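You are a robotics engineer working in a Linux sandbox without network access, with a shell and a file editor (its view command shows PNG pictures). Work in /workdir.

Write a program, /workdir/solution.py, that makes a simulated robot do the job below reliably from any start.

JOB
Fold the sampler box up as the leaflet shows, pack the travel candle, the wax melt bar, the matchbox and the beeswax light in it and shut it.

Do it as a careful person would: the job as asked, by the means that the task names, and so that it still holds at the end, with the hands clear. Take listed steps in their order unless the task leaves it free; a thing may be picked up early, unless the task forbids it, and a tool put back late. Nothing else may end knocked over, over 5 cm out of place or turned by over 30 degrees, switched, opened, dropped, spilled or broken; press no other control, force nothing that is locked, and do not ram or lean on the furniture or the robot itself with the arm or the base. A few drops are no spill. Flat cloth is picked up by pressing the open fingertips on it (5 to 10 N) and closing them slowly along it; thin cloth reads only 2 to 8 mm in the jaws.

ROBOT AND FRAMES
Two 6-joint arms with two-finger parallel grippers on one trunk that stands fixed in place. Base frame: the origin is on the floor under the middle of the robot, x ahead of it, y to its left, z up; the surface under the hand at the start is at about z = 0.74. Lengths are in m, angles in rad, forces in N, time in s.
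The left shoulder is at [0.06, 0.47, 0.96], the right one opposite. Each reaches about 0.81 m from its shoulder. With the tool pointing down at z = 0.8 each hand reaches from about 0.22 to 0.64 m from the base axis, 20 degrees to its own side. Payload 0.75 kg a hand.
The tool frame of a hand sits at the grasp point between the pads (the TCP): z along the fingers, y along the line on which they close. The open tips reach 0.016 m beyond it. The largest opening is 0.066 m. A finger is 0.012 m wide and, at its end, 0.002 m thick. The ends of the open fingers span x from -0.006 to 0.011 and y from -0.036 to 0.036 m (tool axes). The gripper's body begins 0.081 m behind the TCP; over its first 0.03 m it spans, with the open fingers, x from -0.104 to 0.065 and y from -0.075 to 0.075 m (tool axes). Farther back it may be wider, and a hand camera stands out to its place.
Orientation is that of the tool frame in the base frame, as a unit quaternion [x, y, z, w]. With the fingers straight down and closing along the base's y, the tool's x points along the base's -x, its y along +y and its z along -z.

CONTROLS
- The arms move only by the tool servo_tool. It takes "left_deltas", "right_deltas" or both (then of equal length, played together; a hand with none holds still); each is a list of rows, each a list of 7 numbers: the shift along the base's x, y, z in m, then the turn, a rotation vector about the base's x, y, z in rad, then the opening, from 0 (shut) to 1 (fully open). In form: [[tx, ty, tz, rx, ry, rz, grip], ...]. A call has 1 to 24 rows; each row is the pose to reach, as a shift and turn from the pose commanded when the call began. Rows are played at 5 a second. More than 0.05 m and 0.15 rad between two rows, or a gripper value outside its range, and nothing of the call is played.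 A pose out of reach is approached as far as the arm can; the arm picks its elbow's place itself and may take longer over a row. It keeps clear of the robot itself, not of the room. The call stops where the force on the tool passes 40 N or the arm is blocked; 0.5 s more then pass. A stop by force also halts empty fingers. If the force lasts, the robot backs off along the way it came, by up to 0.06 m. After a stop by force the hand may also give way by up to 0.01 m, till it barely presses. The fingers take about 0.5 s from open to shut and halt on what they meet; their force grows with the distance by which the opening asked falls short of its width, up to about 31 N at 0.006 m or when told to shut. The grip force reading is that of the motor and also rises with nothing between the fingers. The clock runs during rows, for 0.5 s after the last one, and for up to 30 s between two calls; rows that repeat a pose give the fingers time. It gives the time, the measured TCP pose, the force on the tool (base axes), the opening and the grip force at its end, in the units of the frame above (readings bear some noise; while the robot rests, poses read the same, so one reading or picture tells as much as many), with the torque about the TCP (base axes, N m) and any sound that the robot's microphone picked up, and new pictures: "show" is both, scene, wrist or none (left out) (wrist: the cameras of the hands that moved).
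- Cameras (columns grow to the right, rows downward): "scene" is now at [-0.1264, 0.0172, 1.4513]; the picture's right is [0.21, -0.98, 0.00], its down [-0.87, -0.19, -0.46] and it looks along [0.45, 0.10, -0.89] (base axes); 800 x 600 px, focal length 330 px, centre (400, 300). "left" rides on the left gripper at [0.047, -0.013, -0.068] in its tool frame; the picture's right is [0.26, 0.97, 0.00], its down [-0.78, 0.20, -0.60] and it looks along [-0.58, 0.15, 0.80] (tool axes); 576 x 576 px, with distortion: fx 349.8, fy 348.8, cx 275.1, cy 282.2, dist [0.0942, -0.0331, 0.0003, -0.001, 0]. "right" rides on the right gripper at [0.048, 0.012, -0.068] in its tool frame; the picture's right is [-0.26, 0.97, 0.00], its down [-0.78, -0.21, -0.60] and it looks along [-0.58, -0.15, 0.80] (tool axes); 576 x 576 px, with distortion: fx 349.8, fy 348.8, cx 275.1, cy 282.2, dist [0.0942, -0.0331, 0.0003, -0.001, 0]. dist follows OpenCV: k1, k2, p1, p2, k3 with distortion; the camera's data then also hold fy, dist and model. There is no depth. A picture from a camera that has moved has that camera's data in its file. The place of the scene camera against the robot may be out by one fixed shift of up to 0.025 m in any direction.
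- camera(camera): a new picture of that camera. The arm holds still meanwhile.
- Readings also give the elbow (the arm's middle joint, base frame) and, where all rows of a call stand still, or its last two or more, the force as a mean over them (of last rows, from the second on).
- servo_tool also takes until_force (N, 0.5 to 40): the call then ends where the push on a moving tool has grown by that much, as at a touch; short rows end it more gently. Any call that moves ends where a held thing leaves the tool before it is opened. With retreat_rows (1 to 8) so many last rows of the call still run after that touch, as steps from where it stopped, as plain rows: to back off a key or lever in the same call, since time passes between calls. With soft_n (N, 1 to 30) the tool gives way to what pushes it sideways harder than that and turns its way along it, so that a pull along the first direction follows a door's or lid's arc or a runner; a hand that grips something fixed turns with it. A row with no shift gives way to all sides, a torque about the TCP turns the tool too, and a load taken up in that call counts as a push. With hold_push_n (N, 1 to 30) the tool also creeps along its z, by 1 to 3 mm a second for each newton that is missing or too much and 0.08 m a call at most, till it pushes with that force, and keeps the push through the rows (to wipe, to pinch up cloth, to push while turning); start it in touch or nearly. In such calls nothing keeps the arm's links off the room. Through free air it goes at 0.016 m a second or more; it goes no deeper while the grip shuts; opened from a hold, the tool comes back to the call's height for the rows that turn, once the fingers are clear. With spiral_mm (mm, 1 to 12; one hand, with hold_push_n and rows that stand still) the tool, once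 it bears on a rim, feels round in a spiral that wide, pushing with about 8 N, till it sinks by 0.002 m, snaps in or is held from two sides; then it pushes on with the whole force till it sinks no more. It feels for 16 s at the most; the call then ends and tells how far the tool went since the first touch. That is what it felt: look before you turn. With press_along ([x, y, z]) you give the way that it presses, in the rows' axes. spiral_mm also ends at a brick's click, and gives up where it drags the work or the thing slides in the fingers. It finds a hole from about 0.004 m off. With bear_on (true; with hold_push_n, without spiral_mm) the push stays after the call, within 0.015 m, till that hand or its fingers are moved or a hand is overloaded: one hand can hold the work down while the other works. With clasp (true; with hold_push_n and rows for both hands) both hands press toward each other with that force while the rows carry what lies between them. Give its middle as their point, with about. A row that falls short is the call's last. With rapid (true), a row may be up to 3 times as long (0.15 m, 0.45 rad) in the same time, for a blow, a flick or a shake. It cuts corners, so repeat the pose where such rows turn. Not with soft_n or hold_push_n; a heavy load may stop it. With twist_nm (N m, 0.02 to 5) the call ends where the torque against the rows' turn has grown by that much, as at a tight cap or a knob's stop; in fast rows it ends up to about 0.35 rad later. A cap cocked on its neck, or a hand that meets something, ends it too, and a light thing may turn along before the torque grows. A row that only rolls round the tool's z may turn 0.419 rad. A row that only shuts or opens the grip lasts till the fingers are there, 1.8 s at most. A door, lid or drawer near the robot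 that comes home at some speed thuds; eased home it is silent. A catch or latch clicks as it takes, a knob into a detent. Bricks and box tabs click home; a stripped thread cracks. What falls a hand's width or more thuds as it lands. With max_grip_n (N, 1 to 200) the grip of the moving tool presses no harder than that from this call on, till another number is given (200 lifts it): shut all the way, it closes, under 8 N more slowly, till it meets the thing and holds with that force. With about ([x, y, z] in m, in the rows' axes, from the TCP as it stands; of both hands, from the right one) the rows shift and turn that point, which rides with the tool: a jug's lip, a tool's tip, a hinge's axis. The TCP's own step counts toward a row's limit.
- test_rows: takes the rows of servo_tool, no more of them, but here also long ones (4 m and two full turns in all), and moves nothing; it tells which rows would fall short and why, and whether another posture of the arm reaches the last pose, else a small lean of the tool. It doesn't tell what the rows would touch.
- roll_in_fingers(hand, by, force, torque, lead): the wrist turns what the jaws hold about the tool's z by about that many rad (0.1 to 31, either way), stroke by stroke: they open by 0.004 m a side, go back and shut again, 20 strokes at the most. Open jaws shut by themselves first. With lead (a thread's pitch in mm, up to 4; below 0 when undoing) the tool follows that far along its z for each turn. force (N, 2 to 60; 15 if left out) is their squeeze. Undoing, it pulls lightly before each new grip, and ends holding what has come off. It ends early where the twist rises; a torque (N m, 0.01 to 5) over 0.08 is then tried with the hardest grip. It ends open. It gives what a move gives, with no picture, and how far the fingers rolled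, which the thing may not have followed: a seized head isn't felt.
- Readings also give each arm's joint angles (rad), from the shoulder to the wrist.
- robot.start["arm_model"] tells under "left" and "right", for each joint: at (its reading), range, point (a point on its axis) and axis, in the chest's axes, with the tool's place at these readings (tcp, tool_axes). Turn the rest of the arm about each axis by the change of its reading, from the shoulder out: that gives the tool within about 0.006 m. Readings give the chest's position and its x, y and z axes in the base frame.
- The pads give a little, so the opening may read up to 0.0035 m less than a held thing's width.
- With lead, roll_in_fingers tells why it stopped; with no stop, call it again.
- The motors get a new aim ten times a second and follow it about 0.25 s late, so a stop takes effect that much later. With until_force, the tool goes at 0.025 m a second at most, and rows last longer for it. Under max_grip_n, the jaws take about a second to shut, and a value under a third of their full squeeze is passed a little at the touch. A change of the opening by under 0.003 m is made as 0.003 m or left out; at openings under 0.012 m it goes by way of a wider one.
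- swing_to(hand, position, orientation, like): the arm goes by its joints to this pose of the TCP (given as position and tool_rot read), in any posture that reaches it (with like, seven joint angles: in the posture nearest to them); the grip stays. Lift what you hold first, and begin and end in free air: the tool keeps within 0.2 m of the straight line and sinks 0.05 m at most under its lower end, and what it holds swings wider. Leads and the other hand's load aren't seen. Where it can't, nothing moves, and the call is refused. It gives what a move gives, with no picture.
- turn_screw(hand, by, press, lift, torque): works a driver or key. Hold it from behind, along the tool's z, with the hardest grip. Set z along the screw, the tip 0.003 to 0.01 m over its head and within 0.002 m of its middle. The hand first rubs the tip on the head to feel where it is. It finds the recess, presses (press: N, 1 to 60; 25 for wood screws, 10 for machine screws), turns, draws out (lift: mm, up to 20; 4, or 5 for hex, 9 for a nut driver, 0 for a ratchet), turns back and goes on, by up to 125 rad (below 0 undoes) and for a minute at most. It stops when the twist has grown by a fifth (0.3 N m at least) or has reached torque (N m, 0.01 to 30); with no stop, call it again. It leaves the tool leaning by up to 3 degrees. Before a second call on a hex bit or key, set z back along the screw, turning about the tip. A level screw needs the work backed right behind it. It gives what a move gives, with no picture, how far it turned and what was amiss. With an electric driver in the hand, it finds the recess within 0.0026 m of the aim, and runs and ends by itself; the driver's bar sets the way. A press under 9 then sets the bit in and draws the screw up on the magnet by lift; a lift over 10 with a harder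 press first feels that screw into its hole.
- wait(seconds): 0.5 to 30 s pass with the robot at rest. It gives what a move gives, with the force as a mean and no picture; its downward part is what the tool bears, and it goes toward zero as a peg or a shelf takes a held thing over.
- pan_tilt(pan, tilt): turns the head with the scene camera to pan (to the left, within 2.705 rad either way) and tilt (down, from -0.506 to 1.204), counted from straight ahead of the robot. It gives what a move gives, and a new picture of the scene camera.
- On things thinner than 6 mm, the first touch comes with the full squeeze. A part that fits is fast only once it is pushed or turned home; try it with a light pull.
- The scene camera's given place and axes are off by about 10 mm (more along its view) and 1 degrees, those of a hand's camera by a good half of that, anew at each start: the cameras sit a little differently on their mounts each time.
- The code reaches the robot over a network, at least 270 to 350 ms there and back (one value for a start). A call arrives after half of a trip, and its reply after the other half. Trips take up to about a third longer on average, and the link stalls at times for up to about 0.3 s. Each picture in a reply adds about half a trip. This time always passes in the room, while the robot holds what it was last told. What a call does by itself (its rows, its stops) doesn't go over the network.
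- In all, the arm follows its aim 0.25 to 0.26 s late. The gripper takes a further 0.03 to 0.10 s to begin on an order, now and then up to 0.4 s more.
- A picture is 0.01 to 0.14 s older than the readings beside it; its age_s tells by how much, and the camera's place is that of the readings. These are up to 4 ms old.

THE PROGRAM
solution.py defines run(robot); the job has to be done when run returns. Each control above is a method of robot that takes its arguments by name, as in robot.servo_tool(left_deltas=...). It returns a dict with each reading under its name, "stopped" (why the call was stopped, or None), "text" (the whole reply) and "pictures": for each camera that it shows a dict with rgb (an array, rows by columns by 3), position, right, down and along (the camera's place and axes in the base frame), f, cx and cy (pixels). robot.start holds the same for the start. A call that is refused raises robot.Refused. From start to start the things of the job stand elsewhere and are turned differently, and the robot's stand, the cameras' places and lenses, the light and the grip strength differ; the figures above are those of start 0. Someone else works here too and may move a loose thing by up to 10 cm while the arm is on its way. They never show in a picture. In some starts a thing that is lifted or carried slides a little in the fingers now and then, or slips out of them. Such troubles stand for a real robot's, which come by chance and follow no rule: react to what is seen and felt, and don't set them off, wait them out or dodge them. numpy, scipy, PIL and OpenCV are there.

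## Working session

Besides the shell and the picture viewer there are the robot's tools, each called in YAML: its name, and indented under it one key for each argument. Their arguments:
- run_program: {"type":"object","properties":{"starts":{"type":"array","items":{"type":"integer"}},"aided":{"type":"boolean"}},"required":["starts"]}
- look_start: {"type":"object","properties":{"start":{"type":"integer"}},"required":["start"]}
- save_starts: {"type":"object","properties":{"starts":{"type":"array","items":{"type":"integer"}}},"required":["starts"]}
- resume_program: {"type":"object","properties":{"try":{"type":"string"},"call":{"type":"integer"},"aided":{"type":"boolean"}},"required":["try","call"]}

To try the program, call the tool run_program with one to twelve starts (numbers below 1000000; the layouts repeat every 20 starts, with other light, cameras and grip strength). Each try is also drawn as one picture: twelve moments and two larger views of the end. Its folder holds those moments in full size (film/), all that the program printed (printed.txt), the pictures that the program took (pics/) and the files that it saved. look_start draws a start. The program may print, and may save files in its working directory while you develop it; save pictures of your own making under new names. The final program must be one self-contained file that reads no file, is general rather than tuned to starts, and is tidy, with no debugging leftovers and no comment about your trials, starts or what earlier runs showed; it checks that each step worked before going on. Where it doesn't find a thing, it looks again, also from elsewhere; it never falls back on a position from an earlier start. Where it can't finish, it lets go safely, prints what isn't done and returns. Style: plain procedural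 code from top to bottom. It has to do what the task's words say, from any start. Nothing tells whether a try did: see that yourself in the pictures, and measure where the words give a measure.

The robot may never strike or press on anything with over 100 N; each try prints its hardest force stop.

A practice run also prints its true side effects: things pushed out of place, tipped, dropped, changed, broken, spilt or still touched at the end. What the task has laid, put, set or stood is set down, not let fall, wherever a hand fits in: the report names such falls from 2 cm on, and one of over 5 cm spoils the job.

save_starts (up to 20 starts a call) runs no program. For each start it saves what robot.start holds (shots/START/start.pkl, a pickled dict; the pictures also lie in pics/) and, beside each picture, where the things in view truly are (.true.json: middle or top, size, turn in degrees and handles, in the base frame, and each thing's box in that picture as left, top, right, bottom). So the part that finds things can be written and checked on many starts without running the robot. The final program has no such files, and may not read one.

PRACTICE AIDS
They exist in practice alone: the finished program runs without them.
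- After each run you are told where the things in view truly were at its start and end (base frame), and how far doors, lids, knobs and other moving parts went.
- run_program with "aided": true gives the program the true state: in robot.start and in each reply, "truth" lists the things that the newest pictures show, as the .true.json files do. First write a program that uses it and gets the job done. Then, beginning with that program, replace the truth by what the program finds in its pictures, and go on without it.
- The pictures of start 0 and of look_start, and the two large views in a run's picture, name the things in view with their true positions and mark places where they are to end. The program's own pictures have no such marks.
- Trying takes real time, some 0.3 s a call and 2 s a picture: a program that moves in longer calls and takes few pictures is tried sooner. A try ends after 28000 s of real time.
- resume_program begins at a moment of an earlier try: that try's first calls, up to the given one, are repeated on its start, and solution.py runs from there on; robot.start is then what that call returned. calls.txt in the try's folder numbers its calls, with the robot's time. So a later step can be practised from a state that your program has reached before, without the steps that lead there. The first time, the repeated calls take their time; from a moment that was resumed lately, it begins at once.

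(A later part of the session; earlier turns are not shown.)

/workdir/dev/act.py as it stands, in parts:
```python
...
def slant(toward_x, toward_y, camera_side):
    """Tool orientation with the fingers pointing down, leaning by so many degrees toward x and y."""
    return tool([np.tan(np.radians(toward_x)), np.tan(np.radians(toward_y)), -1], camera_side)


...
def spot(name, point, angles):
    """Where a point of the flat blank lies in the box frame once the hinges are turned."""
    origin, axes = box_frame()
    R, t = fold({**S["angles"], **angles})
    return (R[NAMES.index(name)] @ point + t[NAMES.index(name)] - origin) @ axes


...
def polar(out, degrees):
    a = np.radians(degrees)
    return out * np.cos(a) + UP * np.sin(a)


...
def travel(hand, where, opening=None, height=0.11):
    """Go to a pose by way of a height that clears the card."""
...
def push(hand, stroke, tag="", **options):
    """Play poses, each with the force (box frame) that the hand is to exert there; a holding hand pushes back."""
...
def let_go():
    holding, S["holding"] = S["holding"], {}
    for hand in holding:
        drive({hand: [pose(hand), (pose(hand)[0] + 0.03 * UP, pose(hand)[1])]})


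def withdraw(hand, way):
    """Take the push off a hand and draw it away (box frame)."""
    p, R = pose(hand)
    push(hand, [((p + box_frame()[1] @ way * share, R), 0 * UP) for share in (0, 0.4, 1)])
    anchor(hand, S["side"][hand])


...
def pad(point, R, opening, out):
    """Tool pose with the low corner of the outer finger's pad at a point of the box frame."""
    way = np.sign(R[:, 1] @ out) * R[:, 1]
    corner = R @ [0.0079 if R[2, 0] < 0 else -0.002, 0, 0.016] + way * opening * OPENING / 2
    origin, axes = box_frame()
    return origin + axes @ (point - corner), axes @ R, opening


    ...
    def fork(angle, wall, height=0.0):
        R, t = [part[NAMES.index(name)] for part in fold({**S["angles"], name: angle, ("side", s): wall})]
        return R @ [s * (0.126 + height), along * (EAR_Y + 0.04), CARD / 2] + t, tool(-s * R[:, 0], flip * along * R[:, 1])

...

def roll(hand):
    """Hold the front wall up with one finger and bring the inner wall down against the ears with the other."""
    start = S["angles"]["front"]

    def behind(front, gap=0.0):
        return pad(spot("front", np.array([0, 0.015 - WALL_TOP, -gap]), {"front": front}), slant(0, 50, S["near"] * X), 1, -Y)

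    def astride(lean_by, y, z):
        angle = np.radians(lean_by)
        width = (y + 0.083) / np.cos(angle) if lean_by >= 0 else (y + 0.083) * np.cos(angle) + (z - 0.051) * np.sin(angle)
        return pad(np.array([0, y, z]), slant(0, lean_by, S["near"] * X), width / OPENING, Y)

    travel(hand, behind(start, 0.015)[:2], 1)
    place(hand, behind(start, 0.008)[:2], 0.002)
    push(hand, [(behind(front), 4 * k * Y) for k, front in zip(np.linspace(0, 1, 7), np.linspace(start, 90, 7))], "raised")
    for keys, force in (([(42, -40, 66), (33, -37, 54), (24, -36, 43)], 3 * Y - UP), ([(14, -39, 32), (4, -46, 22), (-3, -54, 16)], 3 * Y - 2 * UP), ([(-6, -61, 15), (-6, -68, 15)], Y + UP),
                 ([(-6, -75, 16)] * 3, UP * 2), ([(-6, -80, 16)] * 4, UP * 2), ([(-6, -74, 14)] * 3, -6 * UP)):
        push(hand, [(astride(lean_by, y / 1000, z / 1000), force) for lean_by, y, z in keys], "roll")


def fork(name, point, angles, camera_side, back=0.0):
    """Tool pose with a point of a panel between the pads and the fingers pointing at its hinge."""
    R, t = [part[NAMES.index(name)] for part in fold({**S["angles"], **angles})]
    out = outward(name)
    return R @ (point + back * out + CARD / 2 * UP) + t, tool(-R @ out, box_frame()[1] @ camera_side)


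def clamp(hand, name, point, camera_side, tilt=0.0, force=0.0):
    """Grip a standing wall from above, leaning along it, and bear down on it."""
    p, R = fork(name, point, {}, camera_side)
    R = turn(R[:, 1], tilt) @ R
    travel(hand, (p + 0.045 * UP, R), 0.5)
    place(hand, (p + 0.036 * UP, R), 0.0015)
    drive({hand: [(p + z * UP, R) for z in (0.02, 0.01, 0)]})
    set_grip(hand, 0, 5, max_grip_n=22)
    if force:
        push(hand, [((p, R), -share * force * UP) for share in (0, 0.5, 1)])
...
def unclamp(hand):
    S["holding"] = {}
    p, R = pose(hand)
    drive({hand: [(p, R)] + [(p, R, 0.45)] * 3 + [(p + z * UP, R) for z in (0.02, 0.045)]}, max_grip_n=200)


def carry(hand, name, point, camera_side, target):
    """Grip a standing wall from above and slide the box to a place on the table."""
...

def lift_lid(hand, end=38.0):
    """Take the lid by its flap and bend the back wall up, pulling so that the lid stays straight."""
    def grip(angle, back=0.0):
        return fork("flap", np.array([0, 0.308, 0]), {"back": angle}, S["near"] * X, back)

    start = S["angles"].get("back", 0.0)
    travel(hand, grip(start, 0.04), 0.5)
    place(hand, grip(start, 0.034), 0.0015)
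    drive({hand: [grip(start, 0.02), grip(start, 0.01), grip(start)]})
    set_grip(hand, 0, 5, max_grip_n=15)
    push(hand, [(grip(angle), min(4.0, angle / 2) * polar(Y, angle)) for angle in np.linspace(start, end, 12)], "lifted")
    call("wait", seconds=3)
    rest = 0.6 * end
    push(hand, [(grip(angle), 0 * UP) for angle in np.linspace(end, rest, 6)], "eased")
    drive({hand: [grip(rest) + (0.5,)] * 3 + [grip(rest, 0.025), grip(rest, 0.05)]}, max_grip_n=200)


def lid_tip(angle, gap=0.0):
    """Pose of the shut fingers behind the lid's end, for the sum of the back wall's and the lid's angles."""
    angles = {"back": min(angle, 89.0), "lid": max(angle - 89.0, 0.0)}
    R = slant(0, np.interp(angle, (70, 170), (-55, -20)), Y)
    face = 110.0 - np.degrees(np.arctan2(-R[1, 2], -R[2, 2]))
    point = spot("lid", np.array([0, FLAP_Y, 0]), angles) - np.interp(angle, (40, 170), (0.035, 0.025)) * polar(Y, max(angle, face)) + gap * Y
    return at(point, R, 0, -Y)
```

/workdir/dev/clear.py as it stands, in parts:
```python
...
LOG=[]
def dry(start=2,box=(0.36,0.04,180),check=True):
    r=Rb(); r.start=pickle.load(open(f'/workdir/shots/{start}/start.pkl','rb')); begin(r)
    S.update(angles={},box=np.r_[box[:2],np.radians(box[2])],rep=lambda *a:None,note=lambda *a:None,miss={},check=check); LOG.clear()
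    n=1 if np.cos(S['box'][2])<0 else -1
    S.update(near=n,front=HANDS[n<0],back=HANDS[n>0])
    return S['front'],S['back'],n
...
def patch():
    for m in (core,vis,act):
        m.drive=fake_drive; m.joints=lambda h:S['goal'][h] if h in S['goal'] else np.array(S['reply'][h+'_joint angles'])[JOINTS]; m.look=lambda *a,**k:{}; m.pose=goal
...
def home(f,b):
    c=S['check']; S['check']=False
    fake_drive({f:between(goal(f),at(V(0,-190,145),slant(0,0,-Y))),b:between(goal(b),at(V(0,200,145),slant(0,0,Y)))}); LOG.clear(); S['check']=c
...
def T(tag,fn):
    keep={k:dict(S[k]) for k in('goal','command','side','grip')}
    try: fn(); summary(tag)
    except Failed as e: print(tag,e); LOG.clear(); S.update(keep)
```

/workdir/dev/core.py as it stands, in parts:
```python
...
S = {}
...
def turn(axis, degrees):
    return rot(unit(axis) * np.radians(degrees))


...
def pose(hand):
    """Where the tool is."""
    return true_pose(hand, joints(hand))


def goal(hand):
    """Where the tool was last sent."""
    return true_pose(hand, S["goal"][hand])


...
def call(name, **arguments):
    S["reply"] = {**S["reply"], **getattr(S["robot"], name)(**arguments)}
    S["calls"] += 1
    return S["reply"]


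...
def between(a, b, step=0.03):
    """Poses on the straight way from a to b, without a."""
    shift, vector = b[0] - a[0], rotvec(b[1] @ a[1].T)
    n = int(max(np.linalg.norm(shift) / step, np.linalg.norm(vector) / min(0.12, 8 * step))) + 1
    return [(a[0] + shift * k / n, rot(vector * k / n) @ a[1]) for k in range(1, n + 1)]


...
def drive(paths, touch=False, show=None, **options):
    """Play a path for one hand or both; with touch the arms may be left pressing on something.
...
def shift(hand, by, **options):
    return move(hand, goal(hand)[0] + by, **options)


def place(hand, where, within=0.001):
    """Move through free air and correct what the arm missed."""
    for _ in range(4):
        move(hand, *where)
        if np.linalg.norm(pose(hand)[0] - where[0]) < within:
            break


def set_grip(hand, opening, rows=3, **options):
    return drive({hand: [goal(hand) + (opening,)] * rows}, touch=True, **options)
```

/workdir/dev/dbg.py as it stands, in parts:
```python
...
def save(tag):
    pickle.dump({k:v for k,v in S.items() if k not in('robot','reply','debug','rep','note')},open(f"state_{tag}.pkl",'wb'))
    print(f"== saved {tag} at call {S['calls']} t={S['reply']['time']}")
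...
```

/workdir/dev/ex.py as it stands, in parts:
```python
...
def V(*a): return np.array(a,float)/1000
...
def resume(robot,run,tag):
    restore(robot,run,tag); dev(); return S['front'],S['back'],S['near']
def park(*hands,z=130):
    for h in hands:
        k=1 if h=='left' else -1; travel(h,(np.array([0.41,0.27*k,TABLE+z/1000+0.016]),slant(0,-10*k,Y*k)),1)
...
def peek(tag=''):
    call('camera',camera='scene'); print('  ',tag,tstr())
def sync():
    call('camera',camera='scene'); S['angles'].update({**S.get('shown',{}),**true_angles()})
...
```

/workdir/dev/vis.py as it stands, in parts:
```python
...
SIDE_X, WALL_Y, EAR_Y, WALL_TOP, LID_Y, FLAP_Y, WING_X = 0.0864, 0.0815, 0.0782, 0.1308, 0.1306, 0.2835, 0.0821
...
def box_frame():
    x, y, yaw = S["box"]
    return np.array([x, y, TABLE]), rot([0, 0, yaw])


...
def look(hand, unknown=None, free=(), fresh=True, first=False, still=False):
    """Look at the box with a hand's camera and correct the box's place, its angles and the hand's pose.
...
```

```bash
cd /workdir; cat solution.py; echo ------; cat runs/069_start2/solution.py; echo -----; cat runs/073_start2/solution.py; echo ----; cat dev/clear.py; cat dev/t19.py; cat dev/mont.py; ls runs | tail -8
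```

```text
import sys; sys.path.insert(0,'/workdir/dev')
from ex import *
@guarded
def run(robot):
    f,b,n=resume(robot,'073','a'); S['quiet']=('down','dwelt','in'); sync()
    look(f); carry(f,'front',V(0,-112,0),n*X,np.array([0.385,0.0,np.pi]),True); sync()
    look(b); save('a'); lift_lid(b); park(b,z=200); look(b,free=['back','lid']); sync(); save('b')
    if S['angles']['back']<10: return
    a0=S['angles']['back']+0.75*S['angles']['lid']
    travel(b,lid_tip(a0,0.035),0,0.17); place(b,lid_tip(a0,0.01),0.003)
    for lo,hi in ((a0,60),(60,90),(90,108)):
        push(b,[(lid_tip(a),0*UP) for a in np.linspace(lo,hi,6)[1:]],'shut')
    S['holding']={}; p,R=pose(f); drive({f:[(p,R),(p,R,0.4),(p,R,0.4),(p,R,0.4),(p+0.02*UP,R),(p+0.04*UP,R),(p+0.045*UP+[0,0.06,0],R)]},max_grip_n=200); park(f); save('c')
    for lo,hi in ((108,122),(122,135),(135,150),(150,165),(165,172),(172,180)):
        push(b,[(lid_tip(a),1.0*polar(Y,a+90)) for a in np.linspace(lo,hi,4)[1:]],'shut')
    push(b,[(lid_tip(180),-k*UP) for k in (3,5,7,7)],'press'); call('wait',seconds=5); save('d')
    withdraw(b,0.06*UP); peek('released'); park(b,z=200); call('wait',seconds=5); peek('end')
------
import sys; sys.path.insert(0,'/workdir/dev')
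from ex import *
def roll2(hand):
    start = S["angles"]["front"]
    def behind(front, gap=0.0):
        return pad(spot("front", np.array([0, 0.015 - WALL_TOP, -gap]), {"front": front}), slant(0, 50, S["near"] * X), 1, -Y)
    def astride(lean_by, y, z):
        angle = np.radians(lean_by)
        width = (y + 0.083) / np.cos(angle) if lean_by >= 0 else (y + 0.083) * np.cos(angle) + (z - 0.051) * np.sin(angle)
        return pad(np.array([0, y, z]), slant(0, lean_by, S["near"] * X), max(0,width / OPENING), Y)
    def go(keys,force,**o): push(hand, [(astride(lean_by, y / 1000, z / 1000), force) for lean_by, y, z in keys], "roll",**o)
    travel(hand, behind(start, 0.015)[:2], 1)
    place(hand, behind(start, 0.008)[:2], 0.002)
    push(hand, [(behind(front), 4 * k * Y) for k, front in zip(np.linspace(0, 1, 7), np.linspace(start, 90, 7))], "raised")
    go([(42, -40, 66), (33, -37, 54), (24, -36, 43)], 3 * Y - UP)
    go([(14, -39, 32), (6, -42, 21)], 2 * Y - 2 * UP)
    go([(6, -42, 21)], - 2 * UP)
    b=list(S['holding'])[0]; let_go(); shift(b,box_frame()[1]@V(0,60,60))
    go([(-2, -45, 12), (-6, -48, 6)], -3 * UP)
    go([(-6, -48, 6)]*2, -0 * UP); save('a')
    go([(-6, -56, 7),(-6, -64, 8)], 0 * UP)
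    go([(-6, -72, 8),(-5, -80, 8),(-5, -83, 8),(-5, -83, 8)], 0 * UP); save('b')
    go([(-2, -83, 7),(2, -83, 6),(2, -83, 6)], -6 * UP)
    go([(2, -83, 6)]*5, -8 * UP,max_grip_n=5)
    save('c')
@guarded
def run(robot):
    f,b,n=resume(robot,'066','a'); S['quiet']=('down','dwelt','in')
    roll2(f); peek()
    p,R=pose(f); push(f,[((p,R,g),0*UP) for g in (0.2,0.25,0.3,0.3)],'rel',max_grip_n=200); peek('released')
-----
import sys; sys.path.insert(0,'/workdir/dev')
from ex import *
@guarded
def run(robot):
    f,b,n=resume(robot,'072','z'); S['quiet']=('down','dwelt','in'); sync()
    R=slant(8*n,-25,Y)
    sweep(b,('wing',-n),V(-123.3*n,235,0),slant(0,-30,Y),146,1,4)
    park(b); let_go(); park(f); look(f); sync(); 
    carry(f,'front',V(0,-112,0),n*X,np.array([0.40,0.02,np.pi])); park(f); sync(); save('a')
    hold(f,V(0,-78,52),lean(90,25),10,0.6); sync()
    look(b); lift_lid(b); park(b,z=200); look(b,free=['back']); sync(); save('b')
    a0=S['angles']['back']+S['angles']['lid']
    travel(b,lid_tip(a0,0.03),0,0.2); place(b,lid_tip(a0,0.01),0.003)
    for lo,hi in ((a0,60),(60,90),(90,110),(110,125),(125,135)):
        push(b,[(lid_tip(a),0*UP) for a in np.linspace(lo,hi,6)[1:]],'shut')
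    save('c')
    for lo,hi in ((135,145),(145,155),(155,165),(165,172),(172,180)):
        push(b,[(lid_tip(a),1.5*polar(Y,a+90)) for a in np.linspace(lo,hi,4)[1:]],'shut')
    push(b,[(lid_tip(180),-k*UP) for k in (3,5,7,7)],'press'); call('wait',seconds=5); save('d')
    withdraw(b,0.06*UP); peek('released'); let_go(); park(f,b,z=200); call('wait',seconds=5); peek('end')
----
"""dev only: clearances and dry runs"""
from act import *
import core,vis,act,pickle
from scipy.spatial import cKDTree
def _hull(A,B,n=14):
    A,B=np.array(A,float),np.array(B,float); out=[]
    for k in np.linspace(0,1,n):
        Q=A+(B-A)*k
        for a,b in zip(Q,np.roll(Q,-1,0)): out+=list(np.linspace(a,b,max(2,int(np.linalg.norm(b-a)/6)+1)))
    return np.array(out)
def _box(x0,x1,y0,y1,z0,z1):
    g=[np.linspace(a,b,int(abs(b-a)/7)+2) for a,b in((x0,x1),(y0,y1),(z0,z1))]
    P=np.stack(np.meshgrid(*g,indexing='ij'),-1); m=np.ones(P.shape[:3],bool); m[1:-1,1:-1,1:-1]=False; return P[m]
_rect=lambda x0,x1,y0,y1,z:[(x0,y0,z),(x1,y0,z),(x1,y1,z),(x0,y1,z)]
FINGER=np.vstack([_hull(_rect(-2,7.9,0,2.1,16),_rect(-29,28,4,24,-56),19),_hull(_rect(-29,28,4,24,-56),_rect(-22,22,3,23,-81),5)])
BODY={'rail':_box(-26,26,-76,76,-108,-81),'plate':_box(-44,-26,-30,30,-110,-92),'motor':_box(-48,14,-20,20,-146,-108),
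 'cam':np.vstack([_box(40,65,-24,24,-102,-76),_box(26,45,-18,18,-100,-90)]),
 'd405':np.vstack([_hull([(-72,-22,-122),(-72,22,-122),(-88,22,-148),(-88,-22,-148)],[(-112,-22,-100),(-112,22,-100),(-130,22,-128),(-130,-22,-128)],8),_box(-75,-48,-20,20,-146,-122)]),
 'wrist':_box(-28,28,-28,28,-200,-146)}
def cloud(hand,q,grip):
    p,R=true_pose(hand,q); pts=forward(hand,q)[2]; w=grip*OPENING*500
    parts={'finger':np.vstack([(FINGER+[0,w,0])*[1,s,1] for s in(1,-1)]),**BODY}
    out={k:p+v/1000@R.T for k,v in parts.items()}
    a=unit(pts[2]-pts[4]); u=unit(np.cross(a,UP)); v=np.cross(a,u)
    out['forearm']=np.array([pts[4]+a*t+0.033*(u*np.cos(k)+v*np.sin(k)) for t in np.arange(0,0.2,0.015) for k in np.arange(0,6.28,0.5)])
    return out
def panel_dist(P,angles):
    R,t=fold(angles); best=(9,None)
    for i,n in enumerate(NAMES):
        L=(P-t[i])@R[i]; o=cv2.convexHull(PANELS[n]['outline'].astype(np.float32))[:,0]; sd=unit(np.roll(o,-1,0)-o)
        d=-(sd[:,0]*(L[:,1:2]-o[:,1])-sd[:,1]*(L[:,:1]-o[:,0])).min(1); z=np.abs(L[:,2]-CARD/2)-CARD/2
        dist=np.where((d>0)|(z>0),np.hypot(np.maximum(d,0),np.maximum(z,0)),np.maximum(d,z)).min()
        if dist<best[0]: best=(dist,n)
    return best
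def clearance(qs,grips,angles):
    C={h:cloud(h,qs[h],grips[h]) for h in HANDS}; out={}
    lab={h:np.array([k for k,v in C[h].items() for _ in v]) for h in HANDS}; A,B=[np.vstack(list(C[h].values())) for h in HANDS]
    d,i=cKDTree(B).query(A,distance_upper_bound=0.06); k=d.argmin()
    out['hands']=(min(d[k],0.06),f"{lab['left'][k]}/{lab['right'][min(i[k],len(B)-1)]}")
    for h in HANDS:
        body=np.vstack([v for k,v in C[h].items() if k!='finger']); l=lab[h][len(C[h]['finger']):]; k=body[:,2].argmin()
        out['table '+h[0]]=(body[k,2]-TABLE,l[k]); low=body[body[:,2]<TABLE+0.26]
        if len(low): out['card '+h[0]]=panel_dist(low[::2],angles)
    return out
class Rb: pass
LOG=[]
def dry(start=2,box=(0.36,0.04,180),check=True):
    r=Rb(); r.start=pickle.load(open(f'/workdir/shots/{start}/start.pkl','rb')); begin(r)
    S.update(angles={},box=np.r_[box[:2],np.radians(box[2])],rep=lambda *a:None,note=lambda *a:None,miss={},check=check); LOG.clear()
    n=1 if np.cos(S['box'][2])<0 else -1
    S.update(near=n,front=HANDS[n<0],back=HANDS[n>0])
    return S['front'],S['back'],n
def fake_drive(paths,touch=False,show=None,**o):
    rows=schedule(paths)
    for k,row in enumerate(rows):
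        for h,st in row.items():
            S['command'][h],S['goal'][h],S['side'][h],S['grip'][h]=st
            q=S['goal'][h]; pts=forward(h,q)[2]; p,R=forward(h,q)[:2]
            LOG.append({'pitch '+h[0]:(abs(q[4]),''),'reach '+h[0]:(0.608-np.linalg.norm(pts[4]-pts[1]),''),'railx '+h[0]:(min((p+R@[0,y,-0.095])[0] for y in(-0.076,0.076)),'')})
        if S['check'] and (k%2==0 or k==len(rows)-1): LOG.append(clearance(S['goal'],S['grip'],S['angles']))
    return True
def patch():
    for m in (core,vis,act):
        m.drive=fake_drive; m.joints=lambda h:S['goal'][h] if h in S['goal'] else np.array(S['reply'][h+'_joint angles'])[JOINTS]; m.look=lambda *a,**k:{}; m.pose=goal
def summary(tag=''):
    worst={}
    for e in LOG:
        for k,v in e.items():
            if k not in worst or v[0]<worst[k][0]: worst[k]=v
    LOG.clear(); lim={'railx':0.21,'hands':0.03,'table':0.035,'card ':0.02,'pitch':0.45,'reach':0.03}
    print(tag,'|',' '.join(f"{k}={v[0]*(57.3 if k[0]=='p' else 1000):.0f}{'('+str(v[1])+')' if v[1] else ''}" for k,v in sorted(worst.items()) if v[0]<lim[k[:5]]))
def V(*a): return np.array(a,float)/1000
def home(f,b):
    c=S['check']; S['check']=False
    fake_drive({f:between(goal(f),at(V(0,-190,145),slant(0,0,-Y))),b:between(goal(b),at(V(0,200,145),slant(0,0,Y)))}); LOG.clear(); S['check']=c
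def record(hand,fn):
    """Joint states that a function takes a hand through."""
    out=[]; old=act.drive
    def d(paths,**o):
        for row in schedule(paths):
            for h,st in row.items():
                S['command'][h],S['goal'][h],S['side'][h],S['grip'][h]=st
                if h==hand: out.append((st[1],st[3]))
        return True
    for m in (core,vis,act): m.drive=d
    try: fn()
    finally:
        for m in (core,vis,act): m.drive=old
    return out
def margins(hand,states):
    r=min(0.608-np.linalg.norm(forward(hand,q)[2][4]-forward(hand,q)[2][1]) for q,g in states)
    low=[cloud(hand,q,g) for q,g in states[::2]]
    return f"reach={r*1000:.0f} pitch={min(abs(q[4]) for q,g in states)*57.3:.0f} railx={min(c['rail'][:,0].min() for c in low)*1000:.0f} wristx={min(forward(hand,q)[2][4][0] for q,g in states)*1000:.0f} table={min(np.vstack([v for k,v in c.items() if k!='finger'])[:,2].min() for c in low)*1000-740:.0f}"
def tree_of(hand,states): return cKDTree(np.vstack([np.vstack(list(cloud(hand,q,g).values()))[::2] for q,g in states[::2]+states[-1:]]))
def best_holder(hand,tree,xs,ys,heads,tilts,angles_list=(),top=3,cost=lambda *a:0,opening=1,z=2.8):
    out=[]; q0=S['goal'][hand]
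    for x in xs:
        for y in ys:
            for hd in heads:
                for t in tilts:
                    where=at(V(x,y,z),lean(hd,t),opening); q=q0
                    for pt in between(true_pose(hand,q0),where,0.2)[2::3]+[where]: q,short=solve(hand,q,*pt)
                    if short>0.001: continue
                    pts=forward(hand,q)[2]; reach=0.608-np.linalg.norm(pts[4]-pts[1])
                    if reach<0.018 or abs(q[4])<0.3: continue
                    P=np.vstack(list(cloud(hand,q,opening).values()))[::2]; d=min(0.04,tree.query(P,distance_upper_bound=0.04)[0].min())
                    out.append([d*1000-cost(x,y,hd,t),d*1000,reach*1000,abs(q[4])*57.3,x,y,hd,t,P])
    out.sort(key=lambda r:-r[0]); k=0
    for r in out[:40]:
        P=r[-1]; P=P[P[:,2]>TABLE+0.012]; c=min([panel_dist(P,a)[0] for a in angles_list]+[0.04])
        if c<0.006: continue
        print('    holder',r[4:8],f'clear={r[1]:.0f} reach={r[2]:.0f} pitch={r[3]:.0f} card={c*1000:.0f}'); k+=1
        if k==top: break
def own(h): return 1 if h==S['back'] else -1
def park(*hands,z=130):
    for h in hands:
        k=1 if h=='left' else -1; act.travel(h,(np.array([0.41,0.27*k,TABLE+z/1000+0.016]),slant(0,-10*k,Y*k)),1)
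def T(tag,fn):
    keep={k:dict(S[k]) for k in('goal','command','side','grip')}
    try: fn(); summary(tag)
    except Failed as e: print(tag,e); LOG.clear(); S.update(keep)
import sys,json; sys.path.insert(0,'/workdir/dev')
import clear; from clear import *
clear.patch(); from act import *; import act
act.call=lambda *a,**k:None
for start,m in ((2,1),(1,-1)):
 for side,tilt,yy in ((Y,15,45),(Y,25,45),(-Y,-25,45)):
  f,b,n=dry(start,(0.385,0,180 if m>0 else 0)); home(f,b); park(f,b); LOG.clear()
  S['angles']={('side',n):90,('side',-n):90,**{(e+' ear',s):85 for e in('front','back') for s in(1,-1)},'front':90,'top':90,'inner':90,'flap':99,('wing',1):90,('wing',-1):90}
  T('clamp',lambda:clamp(f,('side',n),V(124*n,yy,0),side,tilt,10)); print((goal(f)[1][:,2]@box_frame()[1]).round(2))
  T('lift',lambda:lift_lid(b)); S['angles']['back']=22
  T('un',lambda:(unclamp(f),park(b,z=200)))
  T('clamp',lambda:clamp(f,'front',V(0,-112,0),n*X,0,4))
  T('trav',lambda:travel(b,lid_tip(22,0.03),0,0.17))
  for a in (22,40,60,90,100,110):
    S['angles'].update(back=min(a,89),lid=max(a-89,0)); T(f'a{a}',lambda:act.drive({b:between(goal(b),lid_tip(a))[-1:]}))
  T('park',lambda:(unclamp(f),park(f)))
import sys,glob,cv2,numpy as np
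# usage: mont.py rundir(or 'last') cols scale names...
d=sys.argv[1]
if d=='last': d=sorted(glob.glob('/workdir/runs/*'))[-1]
elif not d.startswith('/'): d=glob.glob('/workdir/runs/'+d+'*')[0]
cols=int(sys.argv[2]); sc=float(sys.argv[3]); names=sys.argv[4:]
fs=[]
for n in names:
    if n.startswith('last'):
        fs+=sorted(glob.glob(d+'/pics/*.png'))[-int(n[4:]):]
    else: fs+=sorted(glob.glob(d+'/pics/'+n+'*.png')) or sorted(glob.glob(d+'/'+n+'*.png')) or sorted(glob.glob(d+'/'+n+'*.jpg'))
ims=[]
for f in fs:
    im=cv2.imread(f)
    if im.shape[:2]==(600,800): im=im[100:484,208:592]
    im=cv2.resize(im,(576,576),interpolation=cv2.INTER_CUBIC)
    im=(255*(im/255.)**0.75).astype(np.uint8)
    im=cv2.resize(im,None,fx=sc,fy=sc,interpolation=cv2.INTER_AREA if sc<1 else cv2.INTER_CUBIC)
    cv2.putText(im,f.split('/')[-1][:-4],(4,16),0,0.55,(0,255,255),2); ims.append(im)
while len(ims)%cols: ims.append(ims[0]*0)
cv2.imwrite('/workdir/pics/m.png',np.vstack([np.hstack(ims[r:r+cols]) for r in range(0,len(ims),cols)]))
068_start2
069_start2
070_start2
071_start2
072_start2
073_start2
074_start2
075_start2
```

```bash
cd /workdir; ls runs/073_start2 runs/073_start2/film; ls shots/0 shots/0/pics; cat shots/0/pics/*scene.true.json | head -c 5000
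```

```text
runs/073_start2:
calls.txt
film
film.png
fit555l.jpg
fit566l.jpg
fit573r.jpg
fit585r.jpg
pics
printed.txt
solution.py
state_a.pkl
state_b.pkl
state_c.pkl
state_d.pkl
state_z.pkl
views

runs/073_start2/film:
00_1014s.png
01_1071s.png
02_1127s.png
03_1187s.png
04_1192s.png
05_1193s.png
06_1245s.png
07_1255s.png
08_1288s.png
09_1326s.png
10_1341s.png
11_1342s.png
shots/0:
pics
start.pkl

shots/0/pics:
000_left.json
000_left.png
000_left.true.json
000_right.json
000_right.png
000_right.true.json
000_scene.json
000_scene.png
000_scene.true.json
{"time_s": 0.0, "things": [{"name": "sampler box", "centre": [0.471, 0.061, 0.741], "size": [0.173, 0.163, 0.003], "yaw": -177.0, "tilt": 0, "foot_top_z": [0.74, 0.743], "box": [393, 197, 460, 254]}, {"name": "travel candle", "centre": [0.411, -0.321, 0.75], "size": [0.054, 0.054, 0.021], "yaw": 121.0, "tilt": 0, "foot_top_z": [0.74, 0.761], "box": [561, 254, 586, 275]}, {"name": "sampler box inside", "top": [0.471, 0.06, 0.743], "size": [0.146, 0.126], "yaw": -177.0}, {"name": "wax melt bar", "centre": [0.516, -0.34, 0.749], "size": [0.075, 0.042, 0.019], "yaw": 89.0, "tilt": 0, "foot_top_z": [0.74, 0.759], "box": [564, 223, 596, 245]}, {"name": "matchbox", "centre": [0.609, -0.269, 0.748], "size": [0.053, 0.036, 0.017], "yaw": -123.0, "tilt": 0, "foot_top_z": [0.74, 0.757], "box": [540, 194, 565, 215]}, {"name": "beeswax light", "centre": [0.419, 0.372, 0.749], "size": [0.04, 0.046, 0.018], "yaw": -26.0, "tilt": 0, "foot_top_z": [0.74, 0.758], "box": [304, 209, 322, 226]}, {"name": "sampler box right front ear", "centre": [0.354, 0.163, 0.741], "handles": [[0.357, 0.185, 0.741]], "moves": "turns", "axis": [1.0, 0.06, 0.0], "pivot": [0.355, 0.133, 0.741], "now": -0.0, "shut_open": [90.0, 0.0], "box": [369, 243, 394, 260]},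 {"name": "sampler box right side", "centre": [0.36, 0.055, 0.741], "moves": "turns", "axis": [-0.06, 1.0, 0.0], "pivot": [0.384, 0.057, 0.741], "now": 0.0, "shut_open": [90.0, 0.0], "box": [391, 245, 454, 269]}, {"name": "sampler box right lid wing", "centre": [0.382, -0.154, 0.741], "handles": [[0.368, -0.166, 0.741]], "moves": "turns", "axis": [-0.06, 1.0, 0.0], "pivot": [0.4, -0.15, 0.741], "now": 0.0, "shut_open": [90.0, 0.0], "box": [476, 254, 531, 275]}, {"name": "sampler box front wall", "centre": [0.465, 0.168, 0.741], "moves": "turns", "axis": [1.0, 0.06, 0.0], "pivot": [0.466, 0.143, 0.741], "now": -0.0, "shut_open": [90.0, 0.0], "box": [374, 194, 403, 245]}, {"name": "sampler box wall top", "centre": [0.463, 0.195, 0.741], "moves": "turns", "axis": [1.0, 0.06, 0.0], "pivot": [0.463, 0.192, 0.741], "now": -0.0, "shut_open": [90.0, 0.0], "box": [372, 195, 386, 242]}, {"name": "sampler box lid flap", "centre": [0.487, -0.242, 0.741], "handles": [[0.488, -0.255, 0.741]], "moves": "turns", "axis": [-1.0, -0.06, 0.0], "pivot": [0.486, -0.222, 0.741], "now": 0.0, "shut_open": [90.0, 0.0], "box": [533, 215, 550, 261]}, {"name": "sampler box inner wall", "centre": [0.461, 0.223, 0.741], "handles": [[0.461, 0.239, 0.741]], "moves": "turns", "axis": [1.0, 0.06, 0.0], "pivot": [0.463, 0.199, 0.741], "now": 0.0, "shut_open": [90.0, 0.0], "box": [355, 194, 384, 242]}, {"name": "sampler box right back ear", "centre": [0.366, -0.05, 0.741], "handles": [[0.371, -0.071, 0.741]], "moves": "turns", "axis": [-1.0, -0.06, 0.0], "pivot": [0.363, -0.023, 0.741], "now": 0.0, "shut_open": [90.0, 0.0], "box": [452, 254, 475, 270]}, {"name": "sampler box lid", "centre": [0.482, -0.146, 0.741], "moves": "turns", "axis": [-1.0, -0.06, 0.0], "pivot": [0.478, -0.069, 0.741], "now": 0.0, "shut_open":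 [90.0, 0.0], "box": [474, 207, 534, 263]}, {"name": "sampler box back wall", "centre": [0.476, -0.045, 0.741], "moves": "turns", "axis": [-1.0, -0.06, 0.0], "pivot": [0.475, -0.02, 0.741], "now": -0.0, "shut_open": [90.0, 0.0], "box": [455, 204, 478, 256]}]}
```

```bash
cd /workdir; cat > solution.py <<'EOF'
import sys; sys.path.insert(0,'/workdir/dev')
from ex import *
@guarded
def run(robot):
    f,b,n=resume(robot,'073','a'); S['quiet']=('down','dwelt','in'); sync()
    look(f); carry(f,'front',V(0,-112,0),n*X,np.array([0.385,0.0,np.pi])); park(f); sync()
    look(f); clamp(f,('side',n),V(124*n,45,0),Y,20,10)
    look(b); save('a'); lift_lid(b); unclamp(f); park(f); park(b,z=200); look(b,free=['back','lid']); sync(); save('b')
    if S['angles']['back']<10: return
    a0=S['angles']['back']+0.75*S['angles']['lid']
    look(f); clamp(f,'front',V(0,-112,0),n*X,0,4)
    travel(b,lid_tip(a0,0.035),0,0.17); place(b,lid_tip(a0,0.01),0.003)
    for lo,hi in ((a0,60),(60,90),(90,103)):
        push(b,[(lid_tip(a),0*UP) for a in np.linspace(lo,hi,6)[1:]],'shut')
    unclamp(f); park(f); save('c')
    for lo,hi in ((103,122),(122,135),(135,150),(150,165),(165,172),(172,180)):
        push(b,[(lid_tip(a),1.0*polar(Y,a+90)) for a in np.linspace(lo,hi,4)[1:]],'shut')
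    push(b,[(lid_tip(180),-k*UP) for k in (3,5,7,7)],'press'); call('wait',seconds=5); save('d')
    withdraw(b,0.06*UP); peek('released'); park(b,z=200); call('wait',seconds=5); peek('end')
EOF
```

```text
(no output)
```

resume_program:
  try: "073_start2"
  call: 564
  aided: true

```text
start 2: the program ran to its end; ended at 1325 s after 35 calls; force stops 0; side effects: none; picture: runs/076_start2/film.png
truly, at the start (base frame, m): sampler box middle [0.409, 0.002, 0.741], turned -174.0 degrees; travel candle middle [0.472, -0.392, 0.75], turned -117.0 degrees; sampler box inside top [0.409, 0.0, 0.743], turned -174.0 degrees; wax melt bar middle [0.298, -0.356, 0.749], turned -61.0 degrees; matchbox middle [0.671, -0.171, 0.748], turned 128.0 degrees; beeswax light middle [0.515, 0.232, 0.749], turned 166.0 degrees; sampler box right side middle [0.299, -0.009, 0.741], turned to 0.0 degrees (shut 90.0, open 0.0); sampler box front wall middle [0.398, 0.108, 0.741], turned to -0.0 degrees (shut 90.0, open 0.0); sampler box right front ear middle [0.288, 0.098, 0.741], turned to -0.0 degrees (shut 90.0, open 0.0); sampler box right lid wing middle [0.33, -0.218, 0.741], turned to 0.0 degrees (shut 90.0, open 0.0); sampler box wall top middle [0.396, 0.135, 0.741], turned to -0.0 degrees (shut 90.0, open 0.0); sampler box lid middle [0.43, -0.204, 0.741], turned to 0.0 degrees (shut 90.0, open 0.0); sampler box inner wall middle [0.393, 0.163, 0.741], turned to 0.0 degrees (shut 90.0, open 0.0); sampler box right back ear middle [0.31, -0.114, 0.741], turned to 0.0 degrees (shut 90.0, open 0.0); sampler box back wall middle [0.42, -0.104, 0.741], turned to -0.0 degrees (shut 90.0, open 0.0); sampler box lid flap middle [0.44, -0.3, 0.741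], turned to 0.0 degrees (shut 90.0, open 0.0)
truly, at the end (base frame, m): sampler box middle [0.388, 0.004, 0.741], turned 179.0 degrees; travel candle middle [0.472, -0.392, 0.75], turned -117.0 degrees; sampler box inside top [0.388, 0.002, 0.743], turned 179.0 degrees; wax melt bar middle [0.361, -0.439, 0.749], turned -84.0 degrees; matchbox middle [0.671, -0.171, 0.748], turned 128.0 degrees; beeswax light middle [0.419, 0.42, 0.749], turned 166.0 degrees; sampler box lid flap middle [0.385, -0.275, 0.778], turned to 96.9 degrees (shut 90.0, open 0.0); sampler box left lid wing middle [0.468, -0.205, 0.772], turned to 88.2 degrees (shut 90.0, open 0.0); sampler box lid middle [0.386, -0.203, 0.753], turned to -2.1 degrees (shut 90.0, open 0.0); sampler box wall top middle [0.389, 0.083, 0.791], turned to 86.6 degrees (shut 90.0, open 0.0); sampler box right lid wing middle [0.303, -0.203, 0.772], turned to 87.3 degrees (shut 90.0, open 0.0); sampler box front wall middle [0.389, 0.086, 0.766], turned to 89.4 degrees (shut 90.0, open 0.0); sampler box inner wall middle [0.389, 0.079, 0.767], turned to 92.6 degrees (shut 90.0, open 0.0); sampler box left front ear middle [0.446, 0.082, 0.766], turned to 89.6 degrees (shut 90.0, open 0.0); sampler box right front ear middle [0.332, 0.083, 0.766], turned to 89.6 degrees (shut 90.0, open 0.0); sampler box back wall middle [0.387, -0.102, 0.744], turned to 6.4 degrees (shut 90.0, open 0.0)
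truly, parts that move: sampler box right side turns from 90 (shut) to 0 (open) degrees: 0 at the start, 0 to 90.5 on the way, 89.7 at the end; sampler box front wall turns from 90 (shut) to 0 (open) degrees: -0 at the start, -0 to 89.5 on the way, 89.4 at the end; sampler box right front ear turns from 90 (shut) to 0 (open) degrees: -0 at the start, -0 to 89.6 on the way, 89.6 at the end; sampler box right lid wing turns from 90 (shut) to 0 (open) degrees: 0 at the start, 0 to 87.3 on the way, 87.3 at the end; sampler box wall top turns from 90 (shut) to 0 (open) degrees: -0 at the start, -0 to 87.2 on the way, 86.6 at the end; sampler box lid turns from 90 (shut) to 0 (open) degrees: 0 at the start, -2.1 to 14.6 on the way, -2.1 at the end; sampler box inner wall turns from 90 (shut) to 0 (open) degrees: 0 at the start, 0 to 93.3 on the way, 92.6 at the end; sampler box right back ear turns from 90 (shut) to 0 (open) degrees: 0 at the start, 0 to 83.5 on the way, 80.7 at the end
#566 look l 0.94 rot=(0.1 -0.1 -0.3) d=(0.9 -4.9 -1.0)  TRUE wing-=88 box=(402 22 1) -180
#578 look l 0.91 rot=(-0.0 -0.0 -0.2) d=(-1.4 -3.5 -0.4)  TRUE  box=(388 1 1) -180
#585 look r 0.70 rot=(0.5 -0.5 -0.2) d=(0.2 2.0 -3.6)  TRUE  box=(386 2 0) -180
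== saved a at call 585 t=1285.2
#590 lifted r tip=(0.8 233.0 130.7) miss=(5.1 -9.0 -6.1) F=(9 -0 -6) w=2.4  TRUE back=26 lid=15 flap=94 side+=89 bear+=81 box=(388 4 2) -179 tilt=1
#592 eased r tip=(3.0 260.6 88.0) miss=(0.0 -2.4 0.9) F=(-6 -9 -4) w=2.0  TRUE back=20 lid=4 flap=97 box=(388 4 1) 180
#598 look r 0.82 rot=(0.2 0.1 0.9) d=(1.3 -1.8 -1.9) back=4[15, 15] lid=2[0, 0] TRUE back=6 lid=-2 box=(388 4 0) 179
== saved b at call 599 t=1323.3
== saved z at call 599 t=1323.3
```

```bash
cd /workdir; cat > dev/t20.py <<'EOF'
import sys,json; sys.path.insert(0,'/workdir/dev')
import clear; from clear import *
clear.patch(); from act import *; import act
act.call=lambda *a,**k:None
for start,m in ((2,1),(1,-1)):
 for tilt,lag,cs in ((0,0.3,1),(20,0,1),(20,0.25,1),(30,0.25,1),(20,0.25,-1)):
  f,b,n=dry(start,(0.385,0,180 if m>0 else 0)); home(f,b); park(f,b); LOG.clear()
  S['angles']={('side',n):90,('side',-n):90,**{(e+' ear',s):85 for e in('front','back') for s in(1,-1)},'front':90,'top':90,'inner':90,'flap':99,('wing',1):90,('wing',-1):90}
  clamp(f,('side',n),V(124*n,45,0),Y,20,10); LOG.clear()
  def grip(angle,back=0.0):
      p,R=fork("flap", np.array([0, 0.308, 0]), {"back": angle,'flap':99-lag*angle}, cs*n * X, back)
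      return p,turn(R[:,1],-cs*tilt)@R
  print(start,tilt,lag,cs,(grip(0)[1][:,2]).round(2))
  T('go',lambda:travel(b,grip(0),0.5))
  for a in (30,45,55,65,75):
    S['angles'].update(back=a); T(f'  a{a}',lambda:act.drive({b:between(goal(b),grip(a))}))
EOF
python3 dev/t20.py
```

```text
2 0 0.3 1 [-0.   -0.16 -0.99]
go | 
  a30 | card r=-1(flap)
  a45 | card r=11(flap)
  a55 | 
  a65 the right hand cannot reach [ 0.385 -0.147  0.939]
  a75 the right hand cannot reach [ 0.385 -0.157  0.932]
2 20 0 1 [ 0.34 -0.15 -0.93]
go | 
  a30 | card r=-1(flap)
  a45 | card r=-0(('wing', 1)) hands=25(cam/rail)
  a55 | card r=3(('wing', 1)) hands=6(forearm/wrist)
  a65 | card l=13(('wing', 1)) card r=-0(('wing', 1)) hands=1(wrist/wrist)
  a75 the right hand cannot reach [ 0.385 -0.126  0.935]
2 20 0.25 1 [ 0.34 -0.15 -0.93]
go | 
  a30 | card r=-1(flap)
  a45 | card r=-1(flap)
  a55 | card r=8(flap)
  a65 | card l=13(('wing', 1)) card r=8(flap) hands=14(wrist/rail)
  a75 the right hand cannot reach [ 0.385 -0.112  0.947]
2 30 0.25 1 [ 0.5  -0.14 -0.86]
go | card r=17(('wing', 1))
  a30 | card r=-1(lid)
  a45 | card r=-0(flap)
  a55 | card r=6(flap)
  a65 | card l=13(('wing', 1)) card r=6(flap) hands=15(wrist/rail)
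  a75 | card l=1(('wing', 1)) card r=8(flap) hands=1(wrist/rail)
2 20 0.25 -1 [ 0.34 -0.15 -0.93]
go | 
  a30 | card r=-1(flap)
  a45 | card r=1(flap)
  a55 | card r=18(flap)
  a65 | card l=13(('wing', 1)) card r=19(flap) hands=14(wrist/rail)
  a75 the right hand cannot reach [ 0.385 -0.112  0.947]
1 0 0.3 1 [ 0.    0.16 -0.99]
go | 
  a30 | card l=-1(flap)
  a45 | card l=10(flap)
  a55 | 
  a65 the left hand cannot reach [0.385 0.147 0.939]
  a75 the left hand cannot reach [0.385 0.157 0.932]
1 20 0 1 [ 0.34  0.15 -0.93]
go | 
  a30 | card l=-1(flap)
  a45 | card l=-1(('wing', -1)) hands=25(rail/cam)
  a55 | card l=-0(('wing', -1)) hands=7(wrist/forearm)
  a65 | card l=4(('wing', -1)) card r=14(('wing', -1)) hands=1(wrist/wrist)
  a75 the left hand cannot reach [0.385 0.126 0.935]
1 20 0.25 1 [ 0.34  0.15 -0.93]
go | 
  a30 | card l=-1(flap)
  a45 | card l=0(flap)
  a55 | card l=8(flap)
  a65 | card l=7(flap) card r=14(('wing', -1)) hands=14(rail/wrist)
  a75 the left hand cannot reach [0.385 0.112 0.947]
1 30 0.25 1 [ 0.5   0.14 -0.86]
go | card l=16(('wing', -1))
  a30 | card l=-1(lid)
  a45 | card l=-0(flap)
  a55 | card l=5(('wing', -1))
  a65 | card l=6(flap) card r=14(('wing', -1)) hands=15(rail/wrist)
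  a75 | card l=6(flap) card r=1(('wing', -1)) hands=1(rail/wrist)
1 20 0.25 -1 [ 0.34  0.15 -0.93]
go | 
  a30 | card l=-1(flap)
  a45 | card l=1(flap)
  a55 | card l=18(flap)
  a65 | card l=20(flap) card r=14(('wing', -1)) hands=14(rail/wrist)
  a75 the left hand cannot reach [0.385 0.112 0.947]
```

```bash
cd /workdir; python3 - <<'EOF'
import re
s=open('dev/act.py').read()
a=s.index('def lift_lid'); b=s.index('def lid_tip')
s=s[:a]+'''def lift_lid(hand, end=56.0):
    """Take the lid by its flap and bend the back wall up, pulling so that the lid stays straight."""
    start, flap = S["angles"].get("back", 0.0), S["angles"]["flap"]

    def grip(angle, back=0.0):
        angles = {"back": angle, "flap": flap - 0.25 * (angle - start)}
        p, R = fork("flap", np.array([0, 0.308, 0]), angles, S["near"] * X, back)
        return p, turn(R[:, 1], -20) @ R

    travel(hand, grip(start, 0.04), 0.5)
    place(hand, grip(start, 0.034), 0.0015)
    drive({hand: [grip(start, 0.02), grip(start, 0.01), grip(start)]})
    set_grip(hand, 0, 5, max_grip_n=15)
    push(hand, [(grip(angle), min(4.0, angle / 2) * polar(Y, angle)) for angle in np.linspace(start, end, 14)], "lifted")
    call("wait", seconds=3)
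    rest = 0.5 * end
    push(hand, [(grip(angle), 0 * UP) for angle in np.linspace(end, rest, 6)], "eased")
    drive({hand: [grip(rest) + (0.5,)] * 3 + [grip(rest, 0.025), grip(rest, 0.05)]}, max_grip_n=200)


'''+s[b:]
a=s.index('def roll(hand)'); b=s.index('def fork(name')
s=s[:a]+'''def roll(hand):
    """Hold the front wall up with one finger and bring the inner wall down against the ears with the other."""
    start = S["angles"]["front"]

    def behind(front, gap=0.0):
        return pad(spot("front", np.array([0, 0.015 - WALL_TOP, -gap]), {"front": front}), slant(0, 50, S["near"] * X), 1, -Y)

    def astride(lean_by, y, z):
        angle = np.radians(lean_by)
        width = (y + 0.083) / np.cos(angle) if lean_by >= 0 else (y + 0.083) * np.cos(angle) + (z - 0.051) * np.sin(angle)
        return pad(np.array([0, y, z]), slant(0, lean_by, S["near"] * X), max(0, width / OPENING), Y)

    def go(keys, force, **options):
        push(hand, [(astride(lean_by, y / 1000, z / 1000), force) for lean_by, y, z in keys], "roll", **options)

    travel(hand, behind(start, 0.015)[:2], 1)
    place(hand, behind(start, 0.008)[:2], 0.002)
    push(hand, [(behind(front), 4 * k * Y) for k, front in zip(np.linspace(0, 1, 7), np.linspace(start, 90, 7))], "raised")
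    go([(42, -40, 66), (33, -37, 54), (24, -36, 43)], 3 * Y - UP)
    go([(14, -39, 32), (6, -42, 21)], 2 * Y - 2 * UP)
    go([(6, -42, 21)], -2 * UP)
    for other in list(S["holding"]):
        let_go()
        shift(other, box_frame()[1] @ [0, 0.06, 0.06])
    go([(-2, -45, 12), (-6, -48, 6)], -3 * UP)
    go([(-6, -48, 6)] * 2, 0 * UP)
    go([(-6, -56, 7), (-6, -64, 8)], 0 * UP)
    go([(-6, -72, 8), (-5, -80, 8), (-5, -83, 8), (-5, -83, 8)], 0 * UP)
    go([(-2, -83, 7), (2, -83, 6), (2, -83, 6)], -6 * UP)
    go([(2, -83, 6)] * 5, -8 * UP, max_grip_n=5)
    p, R = pose(hand)
    push(hand, [((p, R, opening), 0 * UP) for opening in (0.2, 0.25, 0.3, 0.3)], "released", max_grip_n=200)
    withdraw(hand, 0.07 * UP)


'''+s[b:]
open('dev/act.py','w').write(s)
EOF
cat runs/070_start2/solution.py
```

```text
import sys; sys.path.insert(0,'/workdir/dev')
from ex import *
def fold_flat(hand,name,edge,R,R2,view,end=158,pend=80,over=20,press=2):
    for k in range(3):
        travel(hand,view,1); A=S['angles'].get(name,0); look(hand,unknown={name:(0,70)} if k else None); sync()
        if S['angles'].get(name,0)>=30: break
        pry(hand,name,edge,R,{name:pend},over)
    else:
        travel(hand,view,1); look(hand,unknown={name:(0,70)}); sync()
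    sweep(hand,name,edge,R2,end,press,4); travel(hand,view,1); look(hand,unknown={name:(20,110)}); sync()
@guarded
def run(robot):
    f,b,n=resume(robot,'069','z'); S['quiet']=('down','dwelt','in'); sync()
    withdraw(f,0.065*UP); park(b)
    travel(f,at(V(0,-76,95),slant(0,0,-Y)),0); look(f); sync()
    R=slant(0,0,-Y); place(f,at(V(0,-76,58),R))
    push(f,[(at(V(0,-76,52),R),-k*UP) for k in (0,4,8,12,12,12)],'seat'); withdraw(f,0.04*UP); peek('seated')
    carry(f,'front',V(0,-112,0),n*X,np.array([0.415,0.147,np.pi])); park(f); sync(); save('a')
    hold(b,V(-45*n,240,2.8),lean(-90,32),12)
    R=slant(-8*n,20,-Y)
    fold_flat(f,('wing',n),V(123.3*n,197,0),R,R,at(V(95*n,130,90),R))
    park(f); let_go(); park(b); save('b')
    hold(f,V(30*n,195,2.8),lean(270,-32),14,0.6)
    R=slant(8*n,-25,Y)
    fold_flat(b,('wing',-n),V(-123.3*n,235,0),R,slant(0,-25,Y),at(V(-95*n,310,80),R)); save('c')
    fold_flat(b,'flap',V(-20*n,324.9,0),slant(0,-12,n*X),slant(0,-30,n*X),at(V(-20*n,370,80),slant(0,-25,Y)),pend=70,over=0)
    park(b); let_go(); park(f); save('d')
```

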